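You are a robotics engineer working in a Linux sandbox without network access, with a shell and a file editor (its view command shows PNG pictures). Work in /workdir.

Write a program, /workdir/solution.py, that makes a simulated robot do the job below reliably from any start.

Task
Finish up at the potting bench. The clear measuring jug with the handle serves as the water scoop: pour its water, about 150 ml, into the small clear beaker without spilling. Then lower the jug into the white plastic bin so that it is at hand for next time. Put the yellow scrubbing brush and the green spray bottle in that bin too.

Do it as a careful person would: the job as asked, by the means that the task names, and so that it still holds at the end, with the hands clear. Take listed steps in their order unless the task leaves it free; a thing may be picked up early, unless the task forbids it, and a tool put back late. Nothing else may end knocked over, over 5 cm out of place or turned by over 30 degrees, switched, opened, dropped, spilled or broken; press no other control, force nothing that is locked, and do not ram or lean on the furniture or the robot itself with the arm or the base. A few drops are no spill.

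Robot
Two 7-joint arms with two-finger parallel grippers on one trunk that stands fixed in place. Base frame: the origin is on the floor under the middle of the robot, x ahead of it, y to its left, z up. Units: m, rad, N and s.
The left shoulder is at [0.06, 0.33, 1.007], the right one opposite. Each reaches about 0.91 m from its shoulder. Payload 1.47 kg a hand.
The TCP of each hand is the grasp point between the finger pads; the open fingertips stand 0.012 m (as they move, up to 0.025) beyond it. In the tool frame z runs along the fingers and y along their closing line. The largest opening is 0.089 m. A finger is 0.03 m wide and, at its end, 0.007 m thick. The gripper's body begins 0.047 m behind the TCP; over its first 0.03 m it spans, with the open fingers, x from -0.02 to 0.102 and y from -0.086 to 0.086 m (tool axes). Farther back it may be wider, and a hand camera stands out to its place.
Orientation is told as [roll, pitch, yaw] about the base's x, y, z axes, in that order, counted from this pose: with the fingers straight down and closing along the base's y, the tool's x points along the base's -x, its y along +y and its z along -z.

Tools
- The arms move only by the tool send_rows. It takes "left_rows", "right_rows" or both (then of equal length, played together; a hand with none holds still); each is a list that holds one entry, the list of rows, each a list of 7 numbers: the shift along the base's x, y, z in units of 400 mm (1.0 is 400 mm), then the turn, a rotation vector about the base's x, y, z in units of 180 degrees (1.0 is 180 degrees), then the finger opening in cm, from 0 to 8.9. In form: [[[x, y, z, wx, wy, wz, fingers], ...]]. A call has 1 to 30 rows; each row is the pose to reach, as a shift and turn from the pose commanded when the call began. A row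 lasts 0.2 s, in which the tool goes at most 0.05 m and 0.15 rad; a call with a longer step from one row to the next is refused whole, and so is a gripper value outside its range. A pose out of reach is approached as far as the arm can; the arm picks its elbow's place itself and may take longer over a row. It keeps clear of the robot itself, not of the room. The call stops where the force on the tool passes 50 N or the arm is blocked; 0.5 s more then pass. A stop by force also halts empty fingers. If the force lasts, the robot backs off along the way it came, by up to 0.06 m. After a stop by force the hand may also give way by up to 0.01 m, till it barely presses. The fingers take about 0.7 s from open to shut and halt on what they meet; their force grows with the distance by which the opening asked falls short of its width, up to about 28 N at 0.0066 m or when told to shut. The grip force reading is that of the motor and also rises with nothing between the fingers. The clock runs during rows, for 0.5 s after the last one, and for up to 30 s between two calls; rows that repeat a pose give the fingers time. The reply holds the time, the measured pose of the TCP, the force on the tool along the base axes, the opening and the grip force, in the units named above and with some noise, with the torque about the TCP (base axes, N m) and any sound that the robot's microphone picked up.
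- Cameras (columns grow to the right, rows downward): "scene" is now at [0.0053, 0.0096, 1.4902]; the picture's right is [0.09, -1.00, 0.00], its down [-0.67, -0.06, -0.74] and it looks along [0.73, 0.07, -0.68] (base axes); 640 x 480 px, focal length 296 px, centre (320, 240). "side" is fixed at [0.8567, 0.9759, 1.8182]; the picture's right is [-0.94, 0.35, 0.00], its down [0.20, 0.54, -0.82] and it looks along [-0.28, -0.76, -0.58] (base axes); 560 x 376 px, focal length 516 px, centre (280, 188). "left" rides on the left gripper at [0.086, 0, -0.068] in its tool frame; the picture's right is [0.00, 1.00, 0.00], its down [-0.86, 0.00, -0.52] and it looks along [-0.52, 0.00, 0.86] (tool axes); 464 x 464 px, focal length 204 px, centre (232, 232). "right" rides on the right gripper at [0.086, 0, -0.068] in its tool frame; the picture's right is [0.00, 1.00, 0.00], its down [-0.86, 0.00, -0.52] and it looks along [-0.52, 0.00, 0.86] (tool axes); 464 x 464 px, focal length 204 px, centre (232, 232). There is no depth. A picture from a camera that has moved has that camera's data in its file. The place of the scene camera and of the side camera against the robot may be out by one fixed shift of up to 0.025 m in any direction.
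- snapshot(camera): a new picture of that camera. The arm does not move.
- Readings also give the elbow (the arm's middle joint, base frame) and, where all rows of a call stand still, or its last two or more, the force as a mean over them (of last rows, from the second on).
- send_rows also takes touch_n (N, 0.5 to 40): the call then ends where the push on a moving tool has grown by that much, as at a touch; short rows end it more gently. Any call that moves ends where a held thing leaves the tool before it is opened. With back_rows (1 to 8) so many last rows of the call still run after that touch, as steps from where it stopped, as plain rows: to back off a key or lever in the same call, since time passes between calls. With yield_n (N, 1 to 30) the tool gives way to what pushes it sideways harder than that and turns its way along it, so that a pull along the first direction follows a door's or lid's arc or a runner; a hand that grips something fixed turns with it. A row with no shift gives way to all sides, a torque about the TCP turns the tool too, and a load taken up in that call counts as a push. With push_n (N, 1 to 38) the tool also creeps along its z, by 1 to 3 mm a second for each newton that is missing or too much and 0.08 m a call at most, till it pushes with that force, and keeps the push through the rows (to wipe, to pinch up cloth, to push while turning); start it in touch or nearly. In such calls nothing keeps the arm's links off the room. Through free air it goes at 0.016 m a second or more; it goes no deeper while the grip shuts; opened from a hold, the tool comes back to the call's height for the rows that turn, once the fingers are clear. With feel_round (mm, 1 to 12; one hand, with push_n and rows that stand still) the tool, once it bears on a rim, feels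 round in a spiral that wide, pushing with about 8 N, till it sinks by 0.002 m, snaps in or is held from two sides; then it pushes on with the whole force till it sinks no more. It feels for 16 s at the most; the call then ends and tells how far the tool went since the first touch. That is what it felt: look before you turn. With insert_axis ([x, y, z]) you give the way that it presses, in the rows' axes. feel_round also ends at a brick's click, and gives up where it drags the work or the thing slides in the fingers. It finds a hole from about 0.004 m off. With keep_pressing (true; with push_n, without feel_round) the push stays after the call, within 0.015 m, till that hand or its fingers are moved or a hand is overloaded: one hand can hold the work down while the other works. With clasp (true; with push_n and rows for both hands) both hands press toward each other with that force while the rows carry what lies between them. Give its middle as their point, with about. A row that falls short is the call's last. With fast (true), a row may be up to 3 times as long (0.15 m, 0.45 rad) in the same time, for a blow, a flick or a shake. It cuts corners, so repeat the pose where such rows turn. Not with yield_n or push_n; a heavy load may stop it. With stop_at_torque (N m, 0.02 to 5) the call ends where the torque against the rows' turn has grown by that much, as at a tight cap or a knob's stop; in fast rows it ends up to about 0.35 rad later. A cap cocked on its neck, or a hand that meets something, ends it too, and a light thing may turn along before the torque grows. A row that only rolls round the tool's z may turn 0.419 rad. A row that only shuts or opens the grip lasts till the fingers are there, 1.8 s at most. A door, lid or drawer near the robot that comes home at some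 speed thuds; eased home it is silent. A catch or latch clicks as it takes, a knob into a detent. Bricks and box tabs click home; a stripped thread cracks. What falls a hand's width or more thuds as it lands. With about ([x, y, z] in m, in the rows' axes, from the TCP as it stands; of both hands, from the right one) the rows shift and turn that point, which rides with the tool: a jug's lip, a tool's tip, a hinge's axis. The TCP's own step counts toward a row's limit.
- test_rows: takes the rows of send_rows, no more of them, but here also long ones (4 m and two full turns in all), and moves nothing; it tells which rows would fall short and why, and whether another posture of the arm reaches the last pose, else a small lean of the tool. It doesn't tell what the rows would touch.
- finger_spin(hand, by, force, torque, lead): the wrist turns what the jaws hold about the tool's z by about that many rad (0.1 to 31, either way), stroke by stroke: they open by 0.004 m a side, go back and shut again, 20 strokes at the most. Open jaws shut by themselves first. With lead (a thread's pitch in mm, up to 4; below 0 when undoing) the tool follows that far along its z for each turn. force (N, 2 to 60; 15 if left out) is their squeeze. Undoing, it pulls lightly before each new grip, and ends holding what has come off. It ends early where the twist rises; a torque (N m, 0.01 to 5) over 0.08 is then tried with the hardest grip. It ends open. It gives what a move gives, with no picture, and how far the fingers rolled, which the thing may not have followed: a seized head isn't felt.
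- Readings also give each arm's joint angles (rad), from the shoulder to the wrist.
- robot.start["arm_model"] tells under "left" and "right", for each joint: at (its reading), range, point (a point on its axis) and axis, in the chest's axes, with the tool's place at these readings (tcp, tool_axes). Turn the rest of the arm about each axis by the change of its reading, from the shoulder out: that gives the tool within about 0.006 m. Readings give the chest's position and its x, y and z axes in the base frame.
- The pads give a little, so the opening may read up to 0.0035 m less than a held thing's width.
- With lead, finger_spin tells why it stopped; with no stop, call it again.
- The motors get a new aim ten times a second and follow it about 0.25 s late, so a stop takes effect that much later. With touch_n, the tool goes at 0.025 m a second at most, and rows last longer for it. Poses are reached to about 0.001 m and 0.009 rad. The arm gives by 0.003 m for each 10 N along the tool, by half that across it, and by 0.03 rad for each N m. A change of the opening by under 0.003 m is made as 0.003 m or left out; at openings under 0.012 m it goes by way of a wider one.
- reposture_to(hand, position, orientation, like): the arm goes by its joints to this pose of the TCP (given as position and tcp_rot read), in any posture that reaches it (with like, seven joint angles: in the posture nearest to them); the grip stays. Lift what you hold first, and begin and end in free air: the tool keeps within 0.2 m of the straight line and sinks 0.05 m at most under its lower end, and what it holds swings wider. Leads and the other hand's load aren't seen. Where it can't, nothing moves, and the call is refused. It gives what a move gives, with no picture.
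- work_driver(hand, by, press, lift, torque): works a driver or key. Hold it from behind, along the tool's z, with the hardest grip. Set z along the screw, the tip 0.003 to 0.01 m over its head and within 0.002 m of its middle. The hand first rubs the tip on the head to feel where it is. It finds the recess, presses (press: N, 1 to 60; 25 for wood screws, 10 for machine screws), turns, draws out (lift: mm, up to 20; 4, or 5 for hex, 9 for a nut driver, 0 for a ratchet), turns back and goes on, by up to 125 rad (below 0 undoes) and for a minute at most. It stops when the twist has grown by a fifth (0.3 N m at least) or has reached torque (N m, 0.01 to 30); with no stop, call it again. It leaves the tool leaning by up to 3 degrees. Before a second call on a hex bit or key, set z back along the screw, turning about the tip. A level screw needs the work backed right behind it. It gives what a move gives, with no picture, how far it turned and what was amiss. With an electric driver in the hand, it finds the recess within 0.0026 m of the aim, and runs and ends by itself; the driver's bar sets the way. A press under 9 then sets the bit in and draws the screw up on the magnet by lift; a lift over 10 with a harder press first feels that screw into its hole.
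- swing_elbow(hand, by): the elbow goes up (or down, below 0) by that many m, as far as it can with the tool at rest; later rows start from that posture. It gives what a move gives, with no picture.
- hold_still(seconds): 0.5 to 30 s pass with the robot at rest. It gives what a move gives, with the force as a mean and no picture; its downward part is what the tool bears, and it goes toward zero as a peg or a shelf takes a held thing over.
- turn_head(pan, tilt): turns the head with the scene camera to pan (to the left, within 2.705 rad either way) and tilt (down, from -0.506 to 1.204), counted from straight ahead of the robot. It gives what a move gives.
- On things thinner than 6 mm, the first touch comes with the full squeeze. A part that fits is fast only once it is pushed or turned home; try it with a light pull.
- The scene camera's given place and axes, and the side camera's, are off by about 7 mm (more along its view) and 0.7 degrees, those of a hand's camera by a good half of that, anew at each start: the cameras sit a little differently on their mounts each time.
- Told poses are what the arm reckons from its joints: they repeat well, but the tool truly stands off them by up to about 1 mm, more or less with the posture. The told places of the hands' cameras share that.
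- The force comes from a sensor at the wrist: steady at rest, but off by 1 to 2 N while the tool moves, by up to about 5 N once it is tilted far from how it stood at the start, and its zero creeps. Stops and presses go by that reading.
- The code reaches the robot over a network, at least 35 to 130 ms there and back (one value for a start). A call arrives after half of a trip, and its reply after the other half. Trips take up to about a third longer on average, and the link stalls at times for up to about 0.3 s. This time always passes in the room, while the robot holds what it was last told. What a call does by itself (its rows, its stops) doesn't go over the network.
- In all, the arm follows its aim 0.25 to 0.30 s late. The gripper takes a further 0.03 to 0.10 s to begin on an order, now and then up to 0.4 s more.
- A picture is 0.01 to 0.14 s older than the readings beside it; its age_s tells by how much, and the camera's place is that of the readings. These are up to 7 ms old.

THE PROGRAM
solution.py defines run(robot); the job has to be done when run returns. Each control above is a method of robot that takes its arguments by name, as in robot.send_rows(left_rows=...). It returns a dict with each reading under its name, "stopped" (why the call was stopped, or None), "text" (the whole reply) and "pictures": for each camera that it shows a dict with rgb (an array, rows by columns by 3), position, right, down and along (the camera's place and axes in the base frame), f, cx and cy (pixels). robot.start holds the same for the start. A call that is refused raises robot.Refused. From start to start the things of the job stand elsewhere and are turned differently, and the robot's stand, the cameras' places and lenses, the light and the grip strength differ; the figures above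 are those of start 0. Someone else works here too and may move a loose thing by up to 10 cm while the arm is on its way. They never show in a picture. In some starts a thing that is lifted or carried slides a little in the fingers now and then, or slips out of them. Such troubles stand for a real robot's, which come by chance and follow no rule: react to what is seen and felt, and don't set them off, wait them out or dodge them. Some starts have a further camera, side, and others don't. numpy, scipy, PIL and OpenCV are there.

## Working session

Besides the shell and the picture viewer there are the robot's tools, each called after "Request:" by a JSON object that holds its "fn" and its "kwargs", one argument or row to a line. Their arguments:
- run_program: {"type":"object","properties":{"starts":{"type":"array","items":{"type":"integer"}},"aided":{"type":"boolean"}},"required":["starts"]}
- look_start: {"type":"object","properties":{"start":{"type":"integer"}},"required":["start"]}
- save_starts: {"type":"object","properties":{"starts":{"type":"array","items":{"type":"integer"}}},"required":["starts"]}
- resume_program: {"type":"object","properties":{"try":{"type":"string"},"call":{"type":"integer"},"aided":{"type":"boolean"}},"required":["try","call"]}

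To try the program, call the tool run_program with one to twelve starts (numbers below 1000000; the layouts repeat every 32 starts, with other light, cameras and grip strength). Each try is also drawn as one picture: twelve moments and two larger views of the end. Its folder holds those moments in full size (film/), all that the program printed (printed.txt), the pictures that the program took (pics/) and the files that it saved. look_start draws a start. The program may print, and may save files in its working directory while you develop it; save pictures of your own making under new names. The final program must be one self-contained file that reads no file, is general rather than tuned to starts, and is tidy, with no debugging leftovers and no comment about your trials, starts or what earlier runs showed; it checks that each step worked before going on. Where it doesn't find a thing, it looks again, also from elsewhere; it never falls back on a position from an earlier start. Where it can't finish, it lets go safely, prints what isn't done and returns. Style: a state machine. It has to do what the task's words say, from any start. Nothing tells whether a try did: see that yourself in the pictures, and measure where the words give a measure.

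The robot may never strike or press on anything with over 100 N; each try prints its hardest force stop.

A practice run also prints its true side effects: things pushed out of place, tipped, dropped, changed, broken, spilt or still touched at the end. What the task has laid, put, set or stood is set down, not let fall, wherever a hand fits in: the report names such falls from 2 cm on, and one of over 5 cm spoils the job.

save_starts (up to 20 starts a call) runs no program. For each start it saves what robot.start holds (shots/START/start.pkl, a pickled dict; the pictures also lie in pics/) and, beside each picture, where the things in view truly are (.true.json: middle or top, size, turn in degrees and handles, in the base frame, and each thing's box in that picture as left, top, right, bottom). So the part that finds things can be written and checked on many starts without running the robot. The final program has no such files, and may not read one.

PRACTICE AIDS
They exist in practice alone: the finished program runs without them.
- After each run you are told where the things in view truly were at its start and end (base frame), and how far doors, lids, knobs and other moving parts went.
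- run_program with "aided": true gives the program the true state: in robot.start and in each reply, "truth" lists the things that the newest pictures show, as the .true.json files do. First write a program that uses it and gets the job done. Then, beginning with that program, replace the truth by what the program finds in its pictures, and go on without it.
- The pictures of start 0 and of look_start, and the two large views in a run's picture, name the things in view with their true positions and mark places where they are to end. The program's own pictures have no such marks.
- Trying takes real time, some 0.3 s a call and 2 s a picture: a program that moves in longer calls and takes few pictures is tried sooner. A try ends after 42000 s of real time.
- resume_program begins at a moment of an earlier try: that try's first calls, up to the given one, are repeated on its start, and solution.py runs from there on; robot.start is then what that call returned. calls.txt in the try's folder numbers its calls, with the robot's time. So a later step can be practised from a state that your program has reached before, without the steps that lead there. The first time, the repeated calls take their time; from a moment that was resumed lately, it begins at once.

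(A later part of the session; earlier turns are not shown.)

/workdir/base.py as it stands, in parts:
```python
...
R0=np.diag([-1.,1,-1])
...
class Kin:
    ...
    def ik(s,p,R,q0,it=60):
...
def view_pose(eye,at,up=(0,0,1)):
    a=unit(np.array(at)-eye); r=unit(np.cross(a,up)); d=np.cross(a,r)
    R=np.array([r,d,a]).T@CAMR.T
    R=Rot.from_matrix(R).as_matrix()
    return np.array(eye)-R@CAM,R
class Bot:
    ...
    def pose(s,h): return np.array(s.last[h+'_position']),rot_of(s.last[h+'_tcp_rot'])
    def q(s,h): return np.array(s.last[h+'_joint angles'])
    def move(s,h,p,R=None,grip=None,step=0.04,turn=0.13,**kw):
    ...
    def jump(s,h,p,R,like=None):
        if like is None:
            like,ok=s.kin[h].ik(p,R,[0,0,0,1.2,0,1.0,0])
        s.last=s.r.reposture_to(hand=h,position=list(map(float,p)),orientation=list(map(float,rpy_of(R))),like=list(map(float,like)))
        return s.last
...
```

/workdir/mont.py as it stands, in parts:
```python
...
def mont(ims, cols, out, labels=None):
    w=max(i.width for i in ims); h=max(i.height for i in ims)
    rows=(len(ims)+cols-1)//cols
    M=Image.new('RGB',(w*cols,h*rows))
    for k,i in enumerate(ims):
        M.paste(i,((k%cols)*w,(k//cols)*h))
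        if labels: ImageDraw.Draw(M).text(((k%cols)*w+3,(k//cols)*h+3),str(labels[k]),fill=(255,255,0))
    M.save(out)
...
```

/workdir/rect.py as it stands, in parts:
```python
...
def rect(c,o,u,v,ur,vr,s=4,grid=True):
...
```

View /workdir/v/a.png

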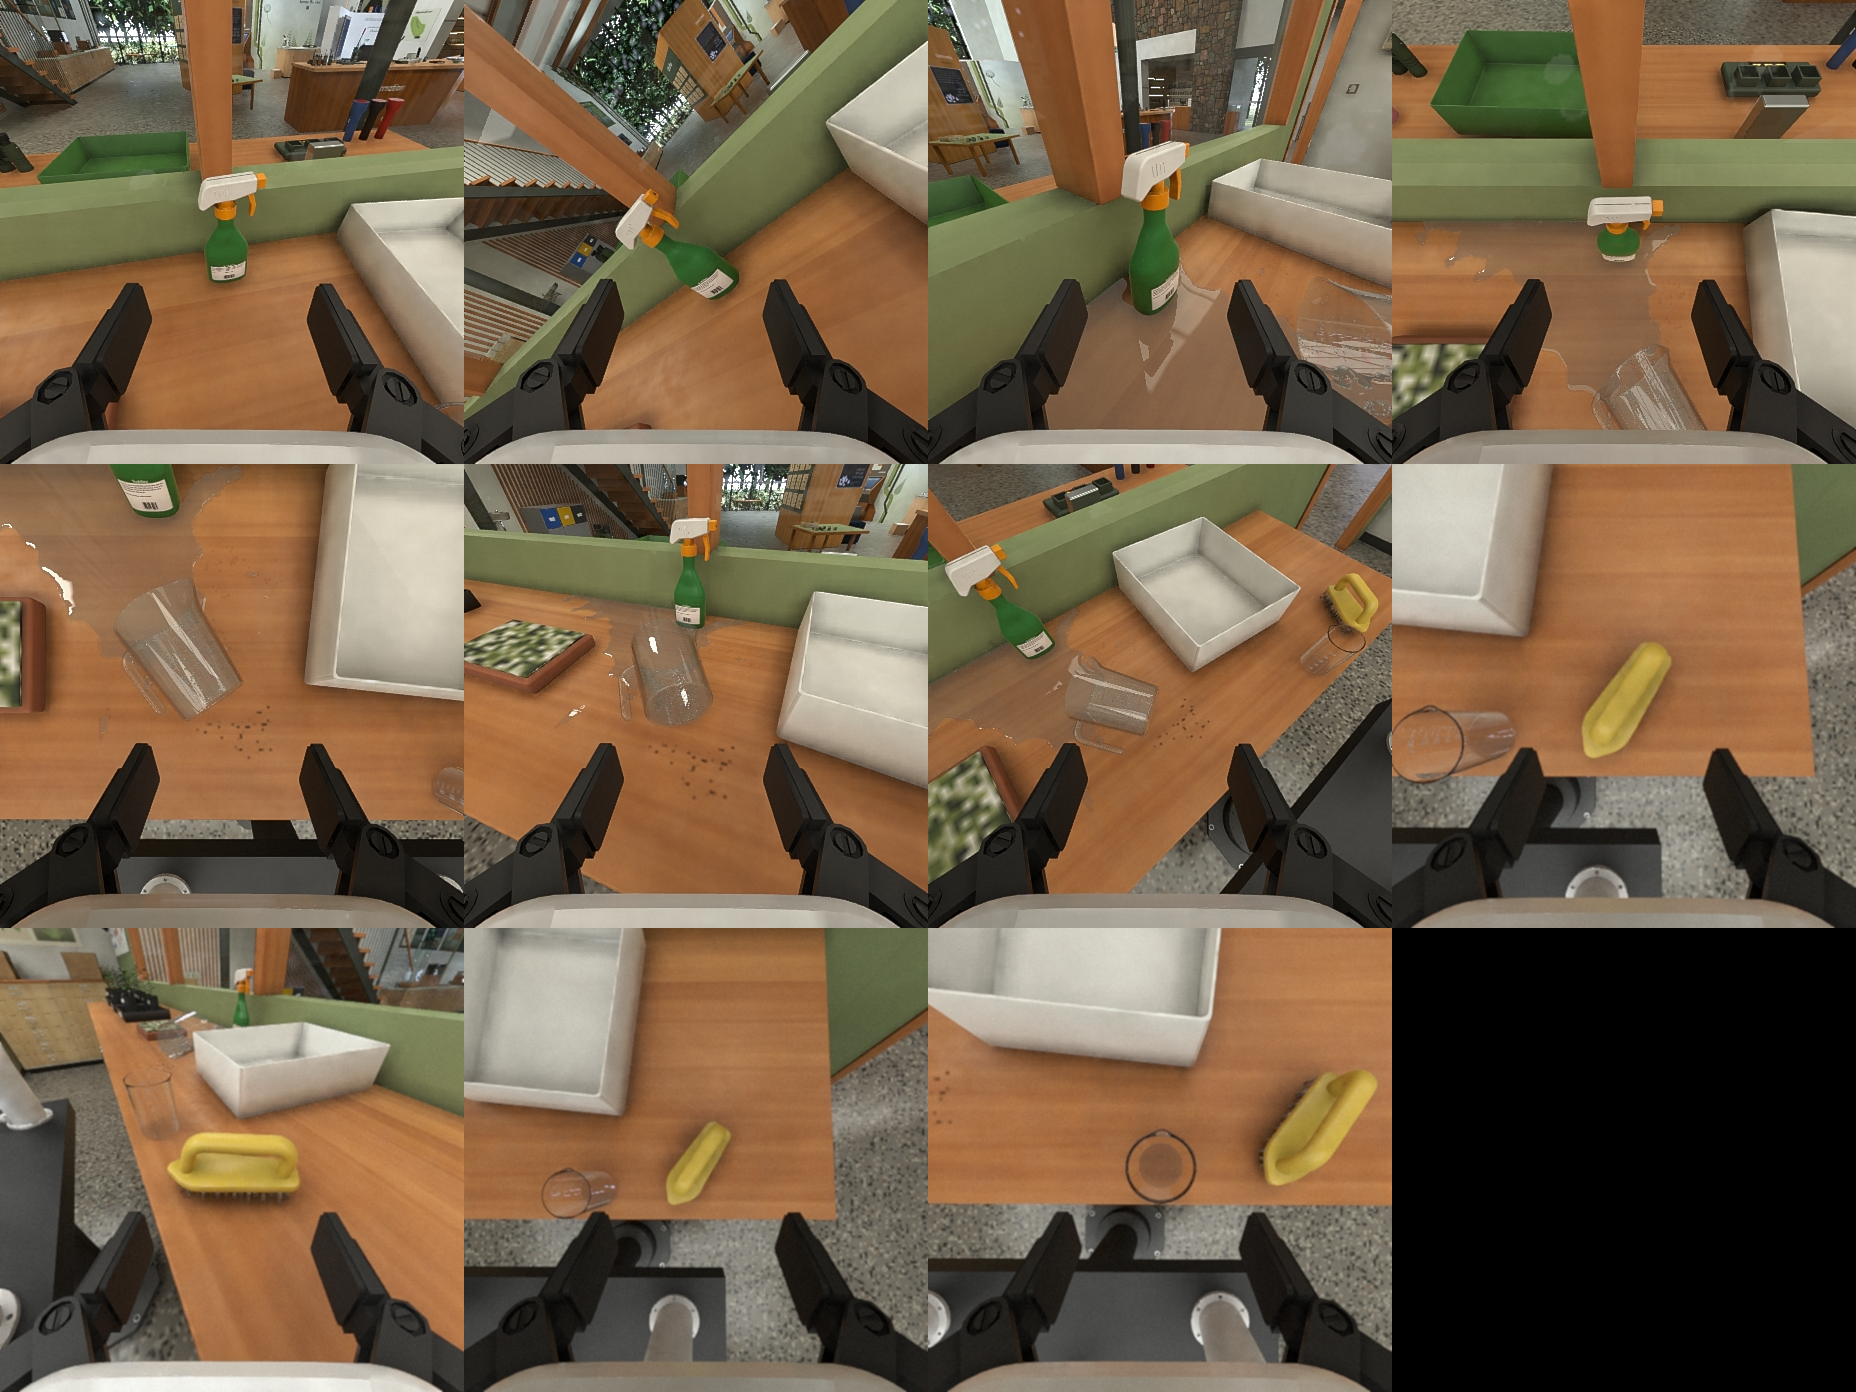

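```bash
cd /workdir; python3 -c "
import pickle; from mont import *; from rect import *
T,v=pickle.load(open('runs/004_start18/views.pkl','rb'))
w=pickle.load(open('runs/003_start7/views.pkl','rb'))
def ax(y): y=np.radians(y); return np.array([np.cos(y),np.sin(y),0]),np.array([-np.sin(y),np.cos(y),0])
Z=[0,0,1]
ims=[]
u,n=ax(81); o=np.array([0.695,0.205,0.9])
ims.append(rect(w[1],o,u,Z,(-100,100),(-20,180),3))
ims.append(rect(w[0],o,u,Z,(-100,100),(-20,180),3))
ims.append(rect(w[3],o+[0,0,0.145],u,n,(-100,100),(-100,100),3))
u,n=ax(146); o=np.array([0.451,-0.386,0.9])
ims.append(rect(v[8],o,u,Z,(-100,100),(-50,150),3))
ims.append(rect(v[7],o+[0,0,0.075],u,n,(-100,100),(-100,100),3))
u,n=ax(178); o=np.array([0.407,-0.198,0.995])
ims.append(rect(v[10],o,u,n,(-100,100),(-100,100),3))
mont(ims,3,'v/a.png')
ims=[]
u,n=ax(90); o=np.array([0.877,0.29,0.9])
ims.append(rect(v[1],o,u,Z,(-70,70),(-20,240),3))
ims.append(rect(v[0],o,u,Z,(-70,70),(-20,240),3))
ims.append(rect(v[3],o+[0,0,0.222],u,n,(-70,70),(-130,130),3))
u,n=ax(173); o=np.array([0.922,0.281,0.9])
ims.append(rect(w[1],o,n,Z,(-70,70),(-20,240),3))
mont(ims,4,'v/b.png')
"
```

```text
(no output)
```

View /workdir/v/a.png

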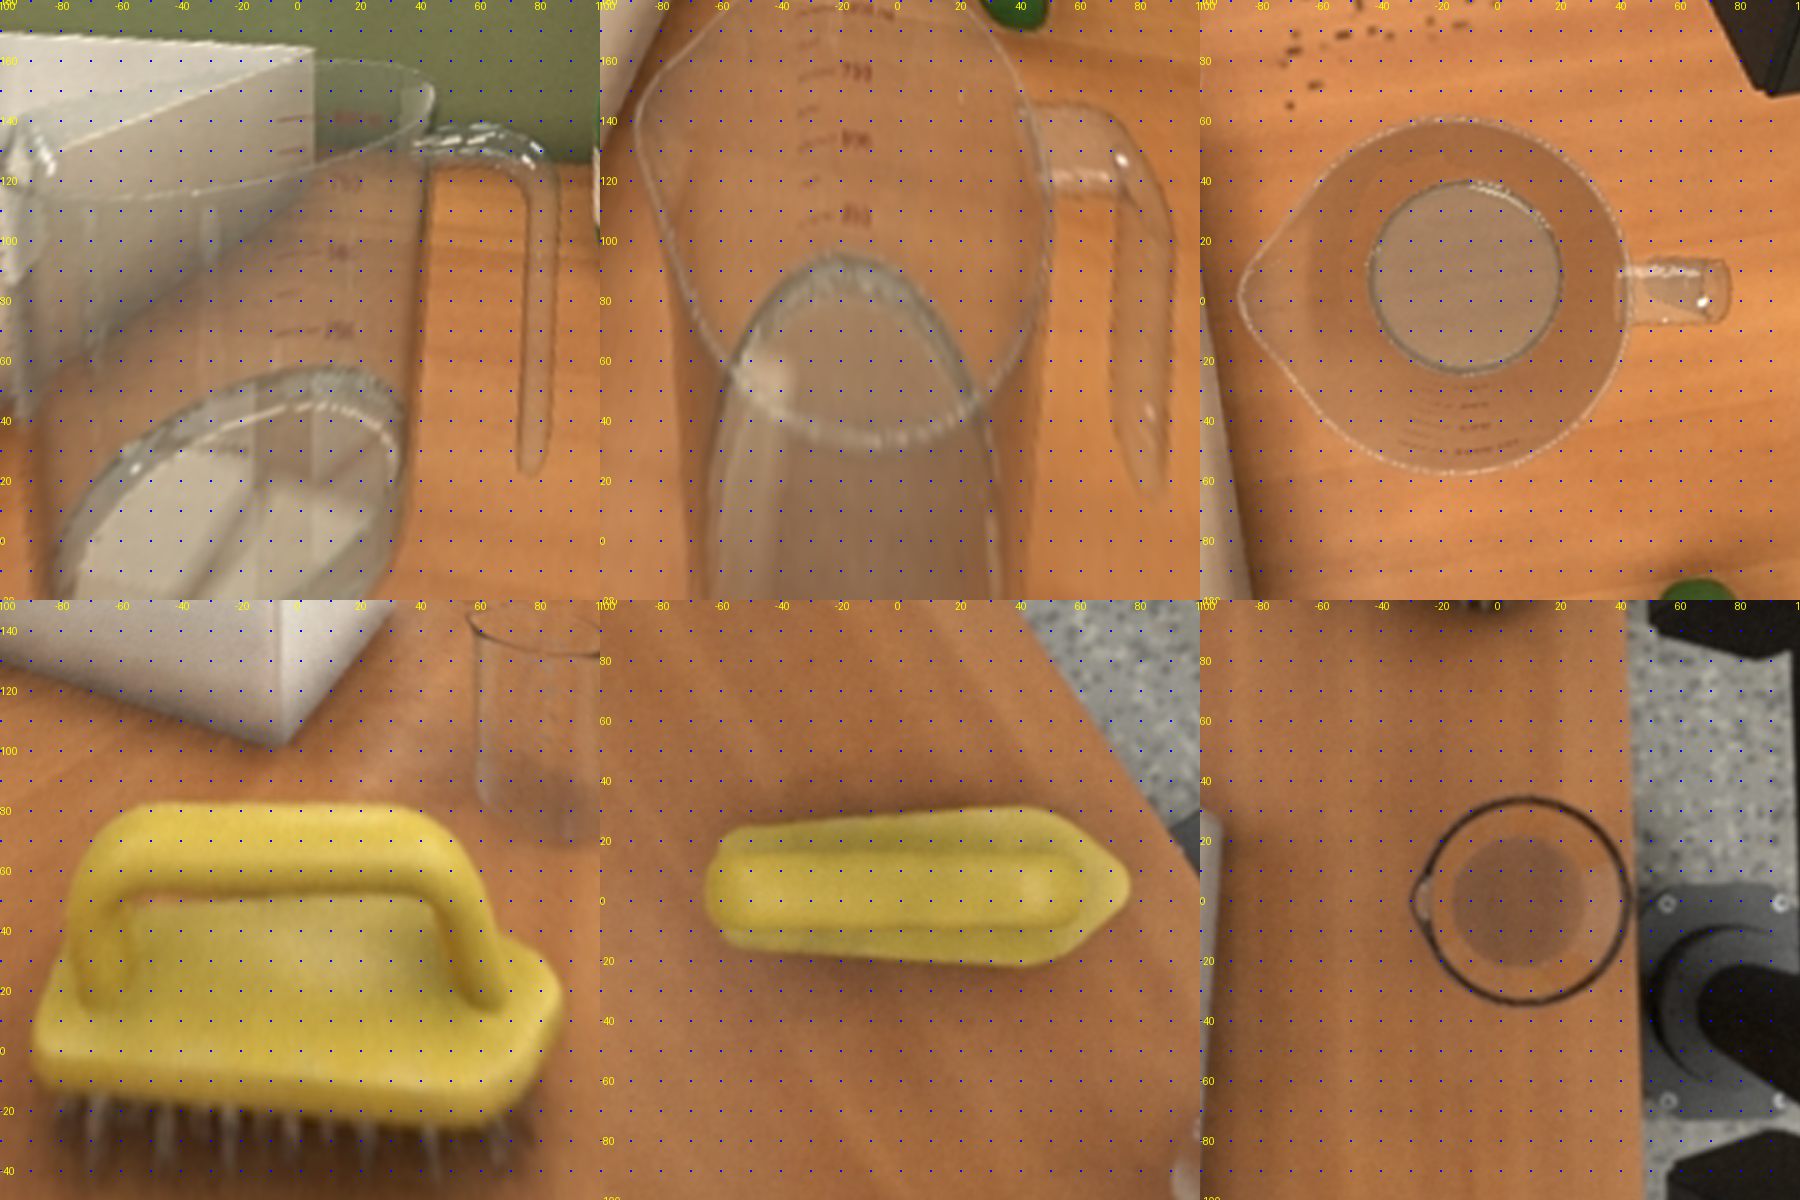

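View /workdir/v/b.png

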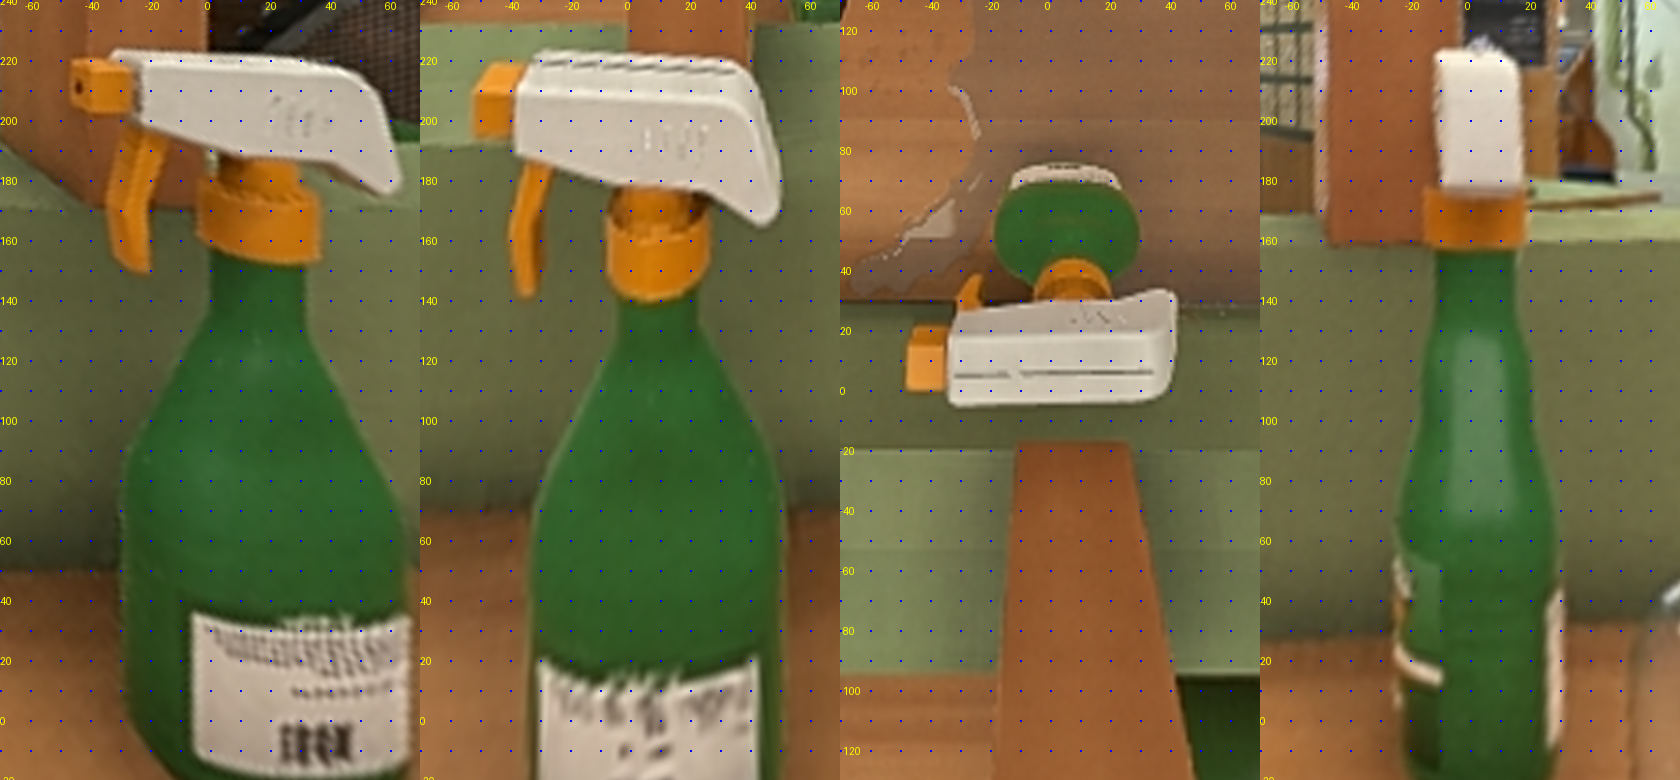

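```bash
cd /workdir; cat > t1.py <<'E'
def Rz(a): return Rot.from_rotvec([0,0,a]).as_matrix()
def Ry(a): return Rot.from_rotvec([0,a,0]).as_matrix()
def run(robot):
    b=Bot(robot); log=[]; pics=[]
    T={t['name']:t for t in robot.start['truth']}
    j=T['measuring jug']; yaw=np.radians(j['yaw']); RJ=Rz(yaw)
    o=np.array(j['centre'])+RJ@[-0.015,0,0]; o[2]=0.9
    K=np.array(T['lab beaker']['centre']); K[2]=0.995
    lean=np.radians(20)
    Rg=Ry(lean)@R0       # camera on the jug's side
    pg=np.array([0.097,0,0.125])
    def mv(p,R,**k):
        q0=b.q('left'); p0,R0_=b.pose('left')
        r=b.move('left',p,R,**k); log.append((q0,p0,R0_,p,R,b.q('left')))
        print(np.round(b.q('left'),2),np.round(b.pose('left')[0]-p,4),r['left_contact_force'],r['left_moment'],r['left_width'],r['left_grasp_force'])
    def look(tag):
        r=robot.hold_still(seconds=1.0); b.last=r
        a=robot.snapshot(camera='left'); s=robot.snapshot(camera='scene'); c=robot.snapshot(camera='right')
        pics.append((tag,a['pictures']['left'],s['pictures']['scene'],c['pictures']['right']))
        t=[t for t in s['truth'] if 'jug' in t['name']]
        p,R=b.pose('left'); RJ_=R@Rg.T; c=p+RJ_@(np.array([0.015,0,0.0725])-pg)
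        print(tag,r['left_contact_force'],r['left_moment'],t and (t[0]['centre'],t[0]['yaw'],t[0]['tilt']),'exp',np.round(c,3),np.degrees(np.arccos(RJ_[2,2])).round(1))
    p,R=view_pose(np.array([0.45,-0.40,1.25]),K+[0,0,0.03]); 
    b.jump('right',p+[-0.05,-0.1,0.05],R)
    P=o+RJ@pg; R=RJ@Rg
    b.jump('left',P+[0,0,0.15],R); print(b.q('left'))
    look('above')
    mv(P-0.05*R[:,2],R,grip=6); mv(P,R,step=0.015); look('open')
    mv(P,R,grip=0); look('shut')
    mv(P+[0,0,0.04],R,step=0.01); look('lifted')
    mv(P+[0,0,0.13],R,step=0.02)
    lip=np.array([-0.0715,0,0.142])
    psi=np.radians(-135)
    def at(t,back,up):
        RJ=Rz(psi)@Ry(-np.radians(t)); L=K+Rz(psi)@[back,0,up]
        return L+RJ@(pg-lip),RJ@Rg
    mv(*at(15,0.06,0.16),step=0.025,turn=0.08); look('near')
    mv(*at(45,0.02,0.04),step=0.02,turn=0.08)
    mv(*at(58,0.008,0.02),step=0.02,turn=0.04); look('58')
    for t in (66,72,78,84,92,104):
        mv(*at(t,0.008,0.02),turn=0.012); look(str(t))
    mv(*at(70,0.008,0.03),turn=0.08)
    mv(*at(15,0.06,0.16),step=0.025,turn=0.08); look('near')
    pickle.dump((log,pics),open('views.pkl','wb'))
E
cat base.py t1.py > solution.py
```

```text
(no output)
```

Request:
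{"fn": "run_program", "kwargs": {
  "starts": [17],
  "aided": true
}}

```text
start 17: the program ran to its end; ended at 75 s after 70 calls; force stops 0; side effects: spilled 153 ml or g; lab jug is still touched; something was spilt; picture: runs/005_start17/film.png
truly, at the start (base frame, m): measuring jug middle [0.42, 0.252, 0.972], turned -71.0 degrees; lab beaker middle [0.407, -0.09, 0.947], turned 139.0 degrees; linen basket middle [0.711, -0.161, 0.95], turned 178.0 degrees; bench brush middle [0.498, -0.249, 0.942], turned 81.0 degrees; plant mister middle [0.61, 0.259, 1.012], turned -154.0 degrees; plant mister trigger middle [0.637, 0.272, 1.08], turned to -0.0 degrees (shut 0.0, open 20.0)
truly, at the end (base frame, m): measuring jug middle [0.288, -0.208, 1.079], turned -135.0 degrees; lab beaker middle [0.407, -0.09, 0.947], turned 139.0 degrees; linen basket middle [0.711, -0.161, 0.95], turned 178.0 degrees; bench brush middle [0.498, -0.249, 0.942], turned 81.0 degrees; plant mister middle [0.61, 0.259, 1.012], turned -154.0 degrees
truly, parts that move: plant mister trigger turns from 0 (shut) to 20 (open) degrees: -0 at the start, -0 to -0 on the way, -0 at the end
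1] [-0.2, -0.04, 0.01] 0.022 28.0
lifted [-0.1, -0.2, -3.0] [-0.19, -0.07, 0.0] ([0.424, 0.239, 0.989], -71.0, 19) exp [0.42  0.252 1.013] 0.2
[ 0.14  0.07  0.41  1.41 -0.26  1.94  2.4 ] [0.     0.0001 0.0004] [-0.1, -0.1, -3.3] [-0.21, -0.08, -0.01] 0.022 28.2
[ 1.09  0.69  0.4   0.42 -0.39  2.14  2.21] [ 0.0371  0.0795 -0.006 ] [-0.1, 0.1, -3.3] [-0.15, 0.07, 0.0] 0.022 27.8
near [-0.2, 0.0, -3.3] [-0.13, 0.06, 0.0] ([0.31, -0.129, 1.086], -123.0, 32) exp [ 0.32  -0.113  1.107] 12.8
[0.5  0.34 0.63 1.26 0.22 1.47 1.87] [-0.0011  0.0001 -0.0004] [-0.3, 0.0, -3.2] [0.05, -0.05, 0.01] 0.022 27.5
[0.3  0.28 0.63 1.38 0.49 1.46 1.66] [-0.      0.0002  0.0002] [-0.2, -0.1, -2.6] [0.06, -0.11, 0.03] 0.022 27.5
58 [-0.2, 0.1, -2.2] [0.05, -0.09, 0.02] ([0.307, -0.189, 1.05], -135.0, 78) exp [ 0.327 -0.169  1.052] 57.9
[0.22 0.28 0.63 1.4  0.64 1.49 1.57] [ 0.      0.0005 -0.0002] [-0.4, 0.0, -1.8] [0.08, -0.1, 0.03] 0.022 28.0
66 [-0.4, 0.0, -1.8] [0.05, -0.09, 0.03] ([0.311, -0.185, 1.068], -137.0, 86) exp [ 0.331 -0.165  1.066] 66.1
[0.16 0.3  0.63 1.4  0.74 1.53 1.5 ] [ 0.0013 -0.0001  0.0003] [-0.4, -0.2, -1.7] [0.08, -0.09, 0.01] 0.022 28.1
72 [-0.4, -0.1, -1.6] [0.08, -0.1, 0.02] ([0.317, -0.181, 1.081], 58.0, 92) exp [ 0.337 -0.162  1.076] 72.0
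[0.11 0.31 0.62 1.42 0.83 1.57 1.46] [-0.0004 -0.0002 -0.0005] [-0.4, 0.0, -1.8] [0.06, -0.09, 0.03] 0.022 28.2
78 [-0.3, 0.0, -1.7] [0.07, -0.1, 0.02] ([0.321, -0.175, 1.093], 45.0, 97) exp [ 0.34  -0.156  1.085] 77.8
[0.05 0.34 0.62 1.42 0.91 1.62 1.41] [-0.0001  0.0005  0.0007] [-0.5, 0.0, -1.7] [0.08, -0.11, 0.05] 0.022 27.4
84 [-0.3, 0.1, -1.7] [0.07, -0.1, 0.04] ([0.327, -0.169, 1.105], 45.0, 104) exp [ 0.346 -0.151  1.094] 83.9
[-0.01  0.38  0.62  1.44  1.01  1.67  1.34] [ 0.0008  0.0001 -0.0006] [-0.6, -0.1, -1.7] [0.09, -0.12, 0.06] 0.022 27.7
92 [-0.5, -0.1, -1.6] [0.1, -0.12, 0.04] ([0.338, -0.16, 1.118], 46.0, 112) exp [ 0.355 -0.143  1.104] 92.0
[-0.09  0.46  0.62  1.47  1.14  1.75  1.27] [-0.0007 -0.0002 -0.0001] [-0.2, -0.2, -1.6] [0.12, -0.12, 0.0] 0.022 28.1
104 [-0.2, 0.0, -1.7] [0.1, -0.1, 0.02] ([0.353, -0.144, 1.135], 45.0, 124) exp [ 0.368 -0.129  1.116] 104.1
[0.19 0.3  0.62 1.37 0.71 1.54 1.54] [0.001  0.0002 0.0007] [-0.2, 0.3, -1.8] [0.02, -0.06, 0.04] 0.022 28.5
[ 1.    0.71  0.49  0.43 -0.19  1.96  2.08] [ 0.0259  0.0273 -0.0023] [-0.3, 0.1, -1.6] [-0.03, -0.02, 0.01] 0.022 28.3
near [-0.2, 0.0, -1.5] [-0.03, 0.0, 0.0] ([0.288, -0.208, 1.079], -135.0, 49) exp [ 0.305 -0.191  1.094] 29.4
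```

```bash
cd /workdir; head -12 runs/005_start17/printed.txt; python3 -c "
import pickle; from mont import *
log,v=pickle.load(open('runs/005_start17/views.pkl','rb'))
sel=[v[i] for i in (1,2,3,5)]
mont([Image.fromarray(p[1]['rgb']) for p in sel]+[Image.fromarray(p[2]['rgb']).crop((60,100,420,460)).resize((464,464)) for p in sel]+[Image.fromarray(p[3]['rgb']) for p in sel],4,'v/a.png',[p[0] for p in sel]*3)
"
```

```text
[ 0.134  0.089  0.435  1.33  -0.276  1.993  2.395]
above [0.3, -0.1, 0.1] [0.0, 0.04, 0.01] ([0.42, 0.252, 0.972], -71.0, 0) exp [0.42  0.252 1.122] 0.3
[ 0.13  0.05  0.43  1.66 -0.24  1.71  2.47] [-0.0007  0.0003  0.0012] [-0.1, 0.0, 0.1] [0.0, 0.0, 0.0] 0.0601 0.0
[ 0.11 -0.    0.4   1.86 -0.23  1.54  2.45] [ 0.0003  0.     -0.0001] [0.3, -0.2, 0.1] [0.02, 0.04, 0.01] 0.0601 0.0
open [0.2, -0.1, 0.0] [0.0, 0.03, 0.01] ([0.42, 0.252, 0.972], -71.0, 0) exp [0.42  0.252 0.971] 0.4
[ 0.11  0.    0.4   1.86 -0.22  1.55  2.45] [ 0.0002  0.0001 -0.0004] [-0.2, 0.0, 0.0] [-0.06, -0.02, 0.03] 0.022 28.2
shut [-0.3, 0.3, -0.1] [-0.07, -0.02, 0.04] ([0.42, 0.252, 0.973], -71.0, 0) exp [0.42  0.252 0.972] 0.4
[ 0.12  0.    0.4   1.74 -0.23  1.66  2.44] [ 0.0005 -0.0002  0.0001] [0.0, 0.0, -3.1] [-0.2, -0.04, 0.01] 0.022 28.0
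lifted [-0.1, -0.2, -3.0] [-0.19, -0.07, 0.0] ([0.424, 0.239, 0.989], -71.0, 19) exp [0.42  0.252 1.013] 0.2
[ 0.14  0.07  0.41  1.41 -0.26  1.94  2.4 ] [0.     0.0001 0.0004] [-0.1, -0.1, -3.3] [-0.21, -0.08, -0.01] 0.022 28.2
[ 1.09  0.69  0.4   0.42 -0.39  2.14  2.21] [ 0.0371  0.0795 -0.006 ] [-0.1, 0.1, -3.3] [-0.15, 0.07, 0.0] 0.022 27.8
near [-0.2, 0.0, -3.3] [-0.13, 0.06, 0.0] ([0.31, -0.129, 1.086], -123.0, 32) exp [ 0.32  -0.113  1.107] 12.8
```

View /workdir/v/a.png

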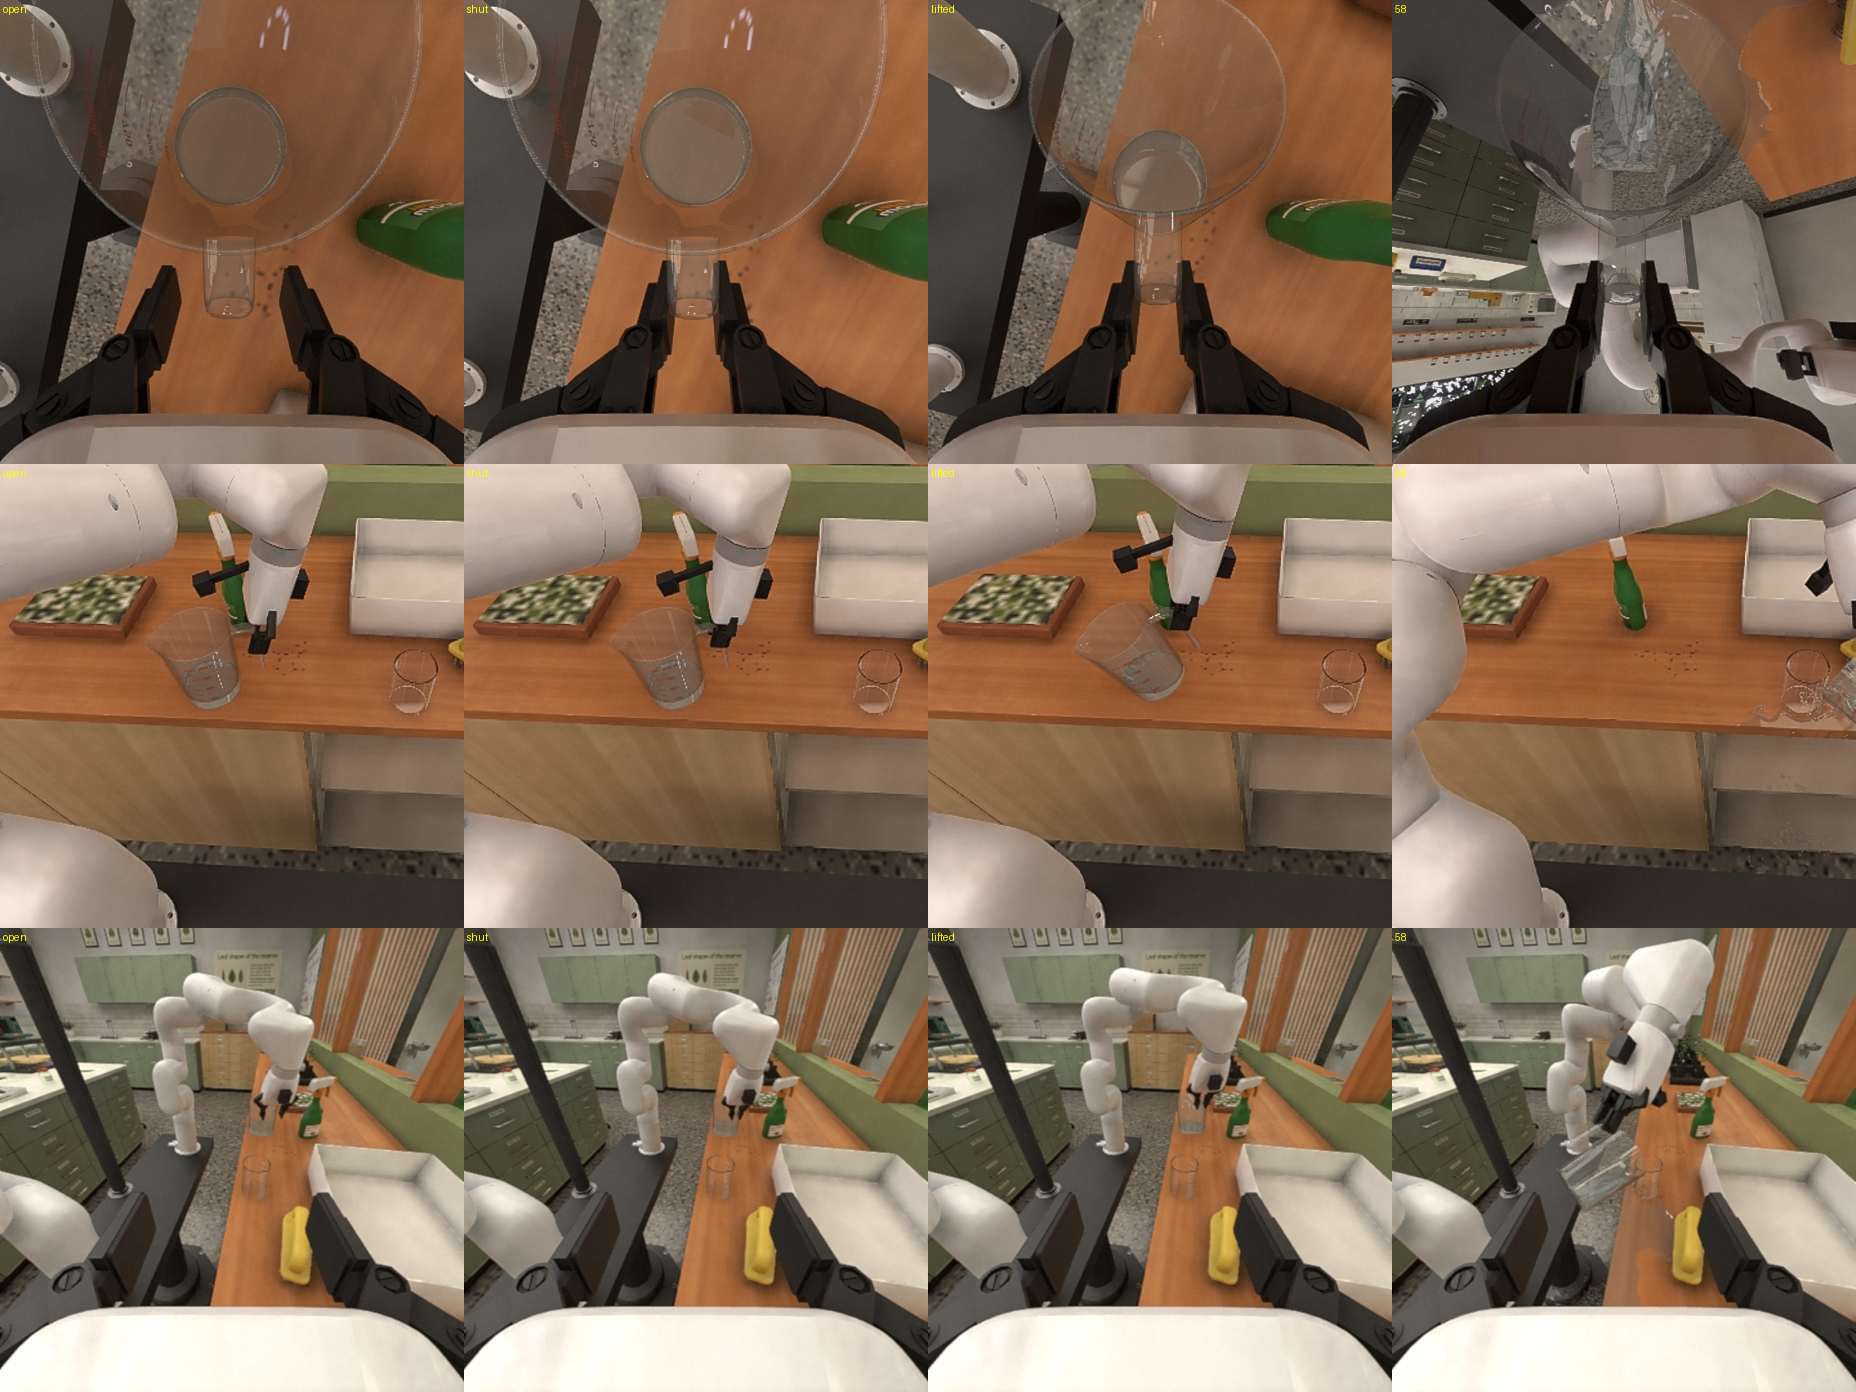

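```bash
cd /workdir; cat > t1.py <<'E'
def Rz(a): return Rot.from_rotvec([0,0,a]).as_matrix()
def Ry(a): return Rot.from_rotvec([0,a,0]).as_matrix()
def Rx(a): return Rot.from_rotvec([a,0,0]).as_matrix()
def run(robot):
    b=Bot(robot); pics=[]
    def truth():
        s=robot.snapshot(camera='scene'); return [t for t in s['truth'] if 'jug' in t['name']][0],s['pictures']['scene']
    d=np.radians
    G=[('H lean0 deep',[0.097,0,0.105],Ry(0)@R0),
       ('H lean0 L',[0.083,0,0.108],Ry(0)@R0),
       ('H lean30 deep',[0.092,0,0.108],Ry(d(30))@R0),
       ('H lean30 low',[0.096,0,0.09],Ry(d(30))@R0),
       ('H lean45 wall',[0.087,0,0.113],Ry(d(45))@R0),
       ('H lean60',[0.09,0,0.09],Ry(d(60))@R0),
       ('R 40',Rz(d(-40))@[0.0565,0,0.125],Rz(d(-40))@Ry(d(5))@Rz(d(90))@R0),
       ('R 90',Rz(d(-90))@[0.0565,0,0.125],Rz(d(-90))@Ry(d(5))@Rz(d(90))@R0)]
    for k,(tag,pg,Rg) in enumerate(G):
        j,_=truth(); yaw=np.radians(j['yaw']); RJ=Rz(yaw); pg=np.array(pg)
        if j['tilt']>3: print('tipped'); break
        o=np.array(j['centre'])+RJ@[-0.015,0,0]; o[2]=0.9
        P=o+RJ@pg; R=RJ@Rg
        if k==0: b.jump('left',P+[0,0,0.15],R)
        b.move('left',P-0.03*R[:,2]+[0,0,0.06],R,grip=5); b.move('left',P-0.03*R[:,2],R); b.move('left',P,R,step=0.015)
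        r=b.move('left',P,R,grip=0); print(tag,'shut',r['left_width'],r['left_grasp_force'],r['left_contact_force'],np.round(b.pose('left')[0]-P,4))
        def look(tg):
            r=robot.hold_still(seconds=2.0); b.last=r
            t,im=truth()
            p,R=b.pose('left'); RJ_=R@Rg.T; c=p+RJ_@(np.array([0.015,0,0.0725])-pg)
            print('   ',tg,r['left_contact_force'],r['left_moment'],r['left_width'],np.round(t['centre']-c,3),t['yaw'],t['tilt'],'exp',np.degrees(np.arccos(RJ_[2,2])).round(1))
            return t,im
        b.move('left',P+[0,0,0.06],R,step=0.01); t,im=look('lift')
        pics.append((tag,im,robot.snapshot(camera='left')['pictures']['left']))
        if t['tilt']<8:
            RT=RJ@Ry(d(-50)); c=np.array([0,0,0.07])
            b.move('left',o+[0,0,0.17]+RT@(pg-c),RT@Rg,step=0.02,turn=0.08); look('tilt')
            b.move('left',P+[0,0,0.06],R,step=0.02,turn=0.08); t,im=look('back')
        b.move('left',P+[0,0,0.001],R,step=0.01)
        b.move('left',P+[0,0,0.001],R,grip=5)
        b.move('left',P-0.03*R[:,2],R);b.move('left',P-0.03*R[:,2]+[0,0,0.06],R)
    pickle.dump(pics,open('views.pkl','wb'))
E
cat base.py t1.py > solution.py
```

```text
(no output)
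```

Request:
{"fn": "run_program", "kwargs": {
  "starts": [24],
  "aided": true
}}

```text
start 24: the program ran to its end; ended at 165 s after 129 calls; force stops 0; side effects: none; picture: runs/006_start24/film.png
truly, at the start (base frame, m): measuring jug middle [0.425, 0.242, 0.972], turned -122.0 degrees; lab beaker middle [0.332, -0.119, 0.947], turned 109.0 degrees; linen basket middle [0.678, -0.14, 0.95], turned 6.0 degrees; bench brush middle [0.398, -0.313, 0.942], turned 81.0 degrees; plant mister middle [0.7, 0.227, 1.012], turned -152.0 degrees
truly, at the end (base frame, m): measuring jug middle [0.423, 0.24, 0.972], turned -121.0 degrees; lab beaker middle [0.332, -0.119, 0.947], turned 109.0 degrees; linen basket middle [0.678, -0.14, 0.95], turned 6.0 degrees; bench brush middle [0.398, -0.313, 0.942], turned 81.0 degrees; plant mister middle [0.7, 0.227, 1.012], turned -152.0 degrees; plant mister trigger middle [0.727, 0.241, 1.08], turned to -0.0 degrees (shut 0.0, open 20.0); moss tray middle [0.568, 0.6, 0.918], turned -90.0 degrees
truly, parts that move: plant mister trigger turns from 0 (shut) to 20 (open) degrees: -0 at the start, -0 to -0 on the way, -0 at the end
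H lean0 deep shut 0.0221 28.1 [-0.8, 0.9, 2.0] [-0.0006 -0.0005  0.0009]
    lift [0.1, 0.4, -1.6] [-0.12, 0.11, 0.0] 0.0221 [-0.008 -0.013 -0.038] -123.0 29 exp 0.1
H lean0 L shut 0.0221 28.2 [0.1, -0.2, 0.1] [ 0.0003 -0.     -0.0003]
    lift [0.1, -0.2, -1.3] [-0.14, 0.02, -0.02] 0.0221 [-0.008 -0.015 -0.039] -123.0 30 exp 0.1
H lean30 deep shut 0.0221 27.8 [-0.7, 1.0, 2.5] [ 0.0005 -0.0005  0.0004]
    lift [-0.3, 0.4, -3.1] [-0.24, 0.08, -0.04] 0.0221 [-0.01  -0.015 -0.037] -122.0 29 exp 0.4
H lean30 low shut 0.0221 27.4 [-1.1, 0.6, 2.0] [-0.0001 -0.0007 -0.0001]
    lift [-0.3, 0.3, -2.3] [-0.21, 0.08, -0.03] 0.0221 [-0.003 -0.004 -0.039] -122.0 28 exp 0.1
H lean45 wall shut 0.0216 28.1 [0.2, -0.1, 0.0] [-0.0005  0.0005  0.0001]
    lift [-0.3, -0.1, -2.8] [-0.23, 0.14, -0.01] 0.0216 [-0. -0. -0.] -123.0 1 exp 0.2
    tilt [-0.1, 0.0, -2.8] [-0.03, 0.0, -0.01] 0.0216 [-0.001 -0.001 -0.   ] -123.0 51 exp 50.0
    back [-0.6, 0.1, -3.3] [-0.22, 0.05, -0.06] 0.0216 [-0.    -0.    -0.001] -123.0 1 exp 0.3
H lean60 shut 0.0216 28.2 [-0.5, -0.1, 0.2] [-0.0003  0.0002  0.0001]
    lift [-0.5, 0.1, -3.1] [-0.24, 0.1, -0.05] 0.0216 [-0. -0.  0.] -123.0 0 exp 0.2
    tilt [-0.3, 0.5, -2.7] [-0.18, 0.02, -0.03] 0.0216 [ 0.     0.    -0.001] -123.0 50 exp 49.7
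    back [-0.4, 0.5, -2.9] [-0.3, 0.13, -0.07] 0.0216 [ 0.     0.001 -0.001] -123.0 1 exp 0.4
R 40 shut 0.0056 28.1 [-0.1, 0.5, 0.6] [0.0001 0.0011 0.0002]
    lift [-0.3, 0.4, -2.8] [-0.1, 0.1, -0.01] 0.0056 [0.001 0.001 0.001] -121.0 1 exp 0.2
    tilt [0.0, 0.2, -2.8] [0.15, 0.04, 0.0] 0.0056 [ 0.     0.001 -0.   ] -121.0 49 exp 49.6
    back [-0.2, 0.1, -2.4] [-0.06, 0.14, 0.0] 0.0056 [ 0.     0.001 -0.   ] -121.0 1 exp 0.5
R 90 shut 0.0059 27.7 [0.0, 0.2, 0.6] [-0.0006 -0.0003  0.0005]
    lift [-0.1, 0.0, -2.7] [0.09, 0.12, 0.0] 0.0059 [-0.    -0.001  0.001] -121.0 1 exp 0.1
    tilt [-0.1, 0.2, -2.7] [0.28, 0.04, 0.01] 0.0059 [0.001 0.    0.   ] -120.0 50 exp 50.1
    back [-0.2, 0.1, -2.7] [0.08, 0.13, 0.01] 0.0059 [-0.    -0.     0.001] -120.0 1 exp 0.3
```

```bash
cd /workdir; cat > t1.py <<'E'
def Rz(a): return Rot.from_rotvec([0,0,a]).as_matrix()
def Ry(a): return Rot.from_rotvec([0,a,0]).as_matrix()
def run(robot):
    b=Bot(robot); log=[]; rng=np.random.default_rng(1)
    b.jump('right',np.array([0.25,-0.6,1.25]),R0@Rz(np.pi))
    for rep in range(6):
        p=np.array([0.45,0.25,1.25]); R=Rz(np.pi)@R0
        q,ok=b.kin['left'].ik(p,R,[rng.uniform(-.8,.8),rng.uniform(-.5,.3),rng.uniform(-.8,.8),1.5,0,1.2,0])
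        b.jump('left',p,R,q); print(q.round(2),b.q('left'))
        for k in range(5):
            p1=np.array([rng.uniform(.35,.6),rng.uniform(-.1,.45),rng.uniform(1.2,1.3)])
            az=rng.uniform(-2,2); R1=Rot.from_rotvec(rng.uniform(0,1.3)*np.array([np.sin(az),-np.cos(az),0])).as_matrix()@Rz(np.pi+rng.uniform(-1.5,1.5))@R0
            p0,Ra=b.pose('left'); w=Rot.from_matrix(R1@Ra.T).as_rotvec(); seg=[b.q('left')]
            for f in np.linspace(0,1,6)[1:]:
                pp=p0+f*(p1-p0); b.move('left',pp,Rot.from_rotvec(f*w).as_matrix()@Ra,step=0.025,turn=0.08); seg.append(b.q('left'))
                if np.linalg.norm(b.pose('left')[0]-pp)>0.005: print('short',b.last['text'][:0]); break
            log.append(np.array(seg))
    pickle.dump((log,{k:v for k,v in robot.start.items() if k!='pictures'}),open('views.pkl','wb'))
E
cat base.py t1.py > solution.py
```

```text
(no output)
```

Request:
{"fn": "run_program", "kwargs": {
  "starts": [15]
}}

```text
start 15: the program ran to its end; ended at 195 s after 138 calls; force stops 0; side effects: none; picture: runs/007_start15/film.png
truly, at the start (base frame, m): measuring jug middle [0.414, 0.153, 0.972], turned -106.0 degrees; lab beaker middle [0.62, 0.176, 0.947], turned 156.0 degrees; linen basket middle [0.739, -0.063, 0.95], turned 92.0 degrees; bench brush middle [0.478, -0.437, 0.942], turned 33.0 degrees; plant mister middle [0.856, 0.36, 1.012], turned 7.0 degrees
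truly, at the end (base frame, m): measuring jug middle [0.414, 0.153, 0.972], turned -106.0 degrees; lab beaker middle [0.62, 0.176, 0.947], turned 156.0 degrees; linen basket middle [0.739, -0.063, 0.95], turned 92.0 degrees; bench brush middle [0.478, -0.437, 0.942], turned 33.0 degrees; plant mister middle [0.856, 0.36, 1.012], turned 7.0 degrees; plant mister trigger middle [0.825, 0.356, 1.08], turned to -0.0 degrees (shut 0.0, open 20.0)
truly, parts that move: plant mister trigger turns from 0 (shut) to 20 (open) degrees: -0 at the start, -0 to -0 on the way, -0 at the end
[ 0.48 -0.08 -0.25  1.29 -0.02  1.93  0.22] [ 0.445 -0.082 -0.22   1.29  -0.019  1.932  0.218]
short 
short 
short 
[-0.02 -0.08  0.21  1.29  0.02  1.93  0.19] [ 0.028 -0.082  0.159  1.29   0.012  1.93   0.19 ]
short 
short 
[-0.41 -0.09  0.55  1.29  0.05  1.93  0.16] [-0.368 -0.093  0.511  1.288  0.052  1.934  0.161]
short 
[ 0.34 -0.08 -0.13  1.29 -0.01  1.93  0.21] [ 0.29  -0.077 -0.082  1.288 -0.005  1.934  0.211]
short 
[ 0.24 -0.08 -0.04  1.29 -0.    1.93  0.2 ] [ 0.243 -0.079 -0.037  1.288 -0.005  1.932  0.208]
short 
short 
[-0.42 -0.1   0.56  1.29  0.05  1.93  0.16] [-0.379 -0.096  0.52   1.29   0.049  1.934  0.159]
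```

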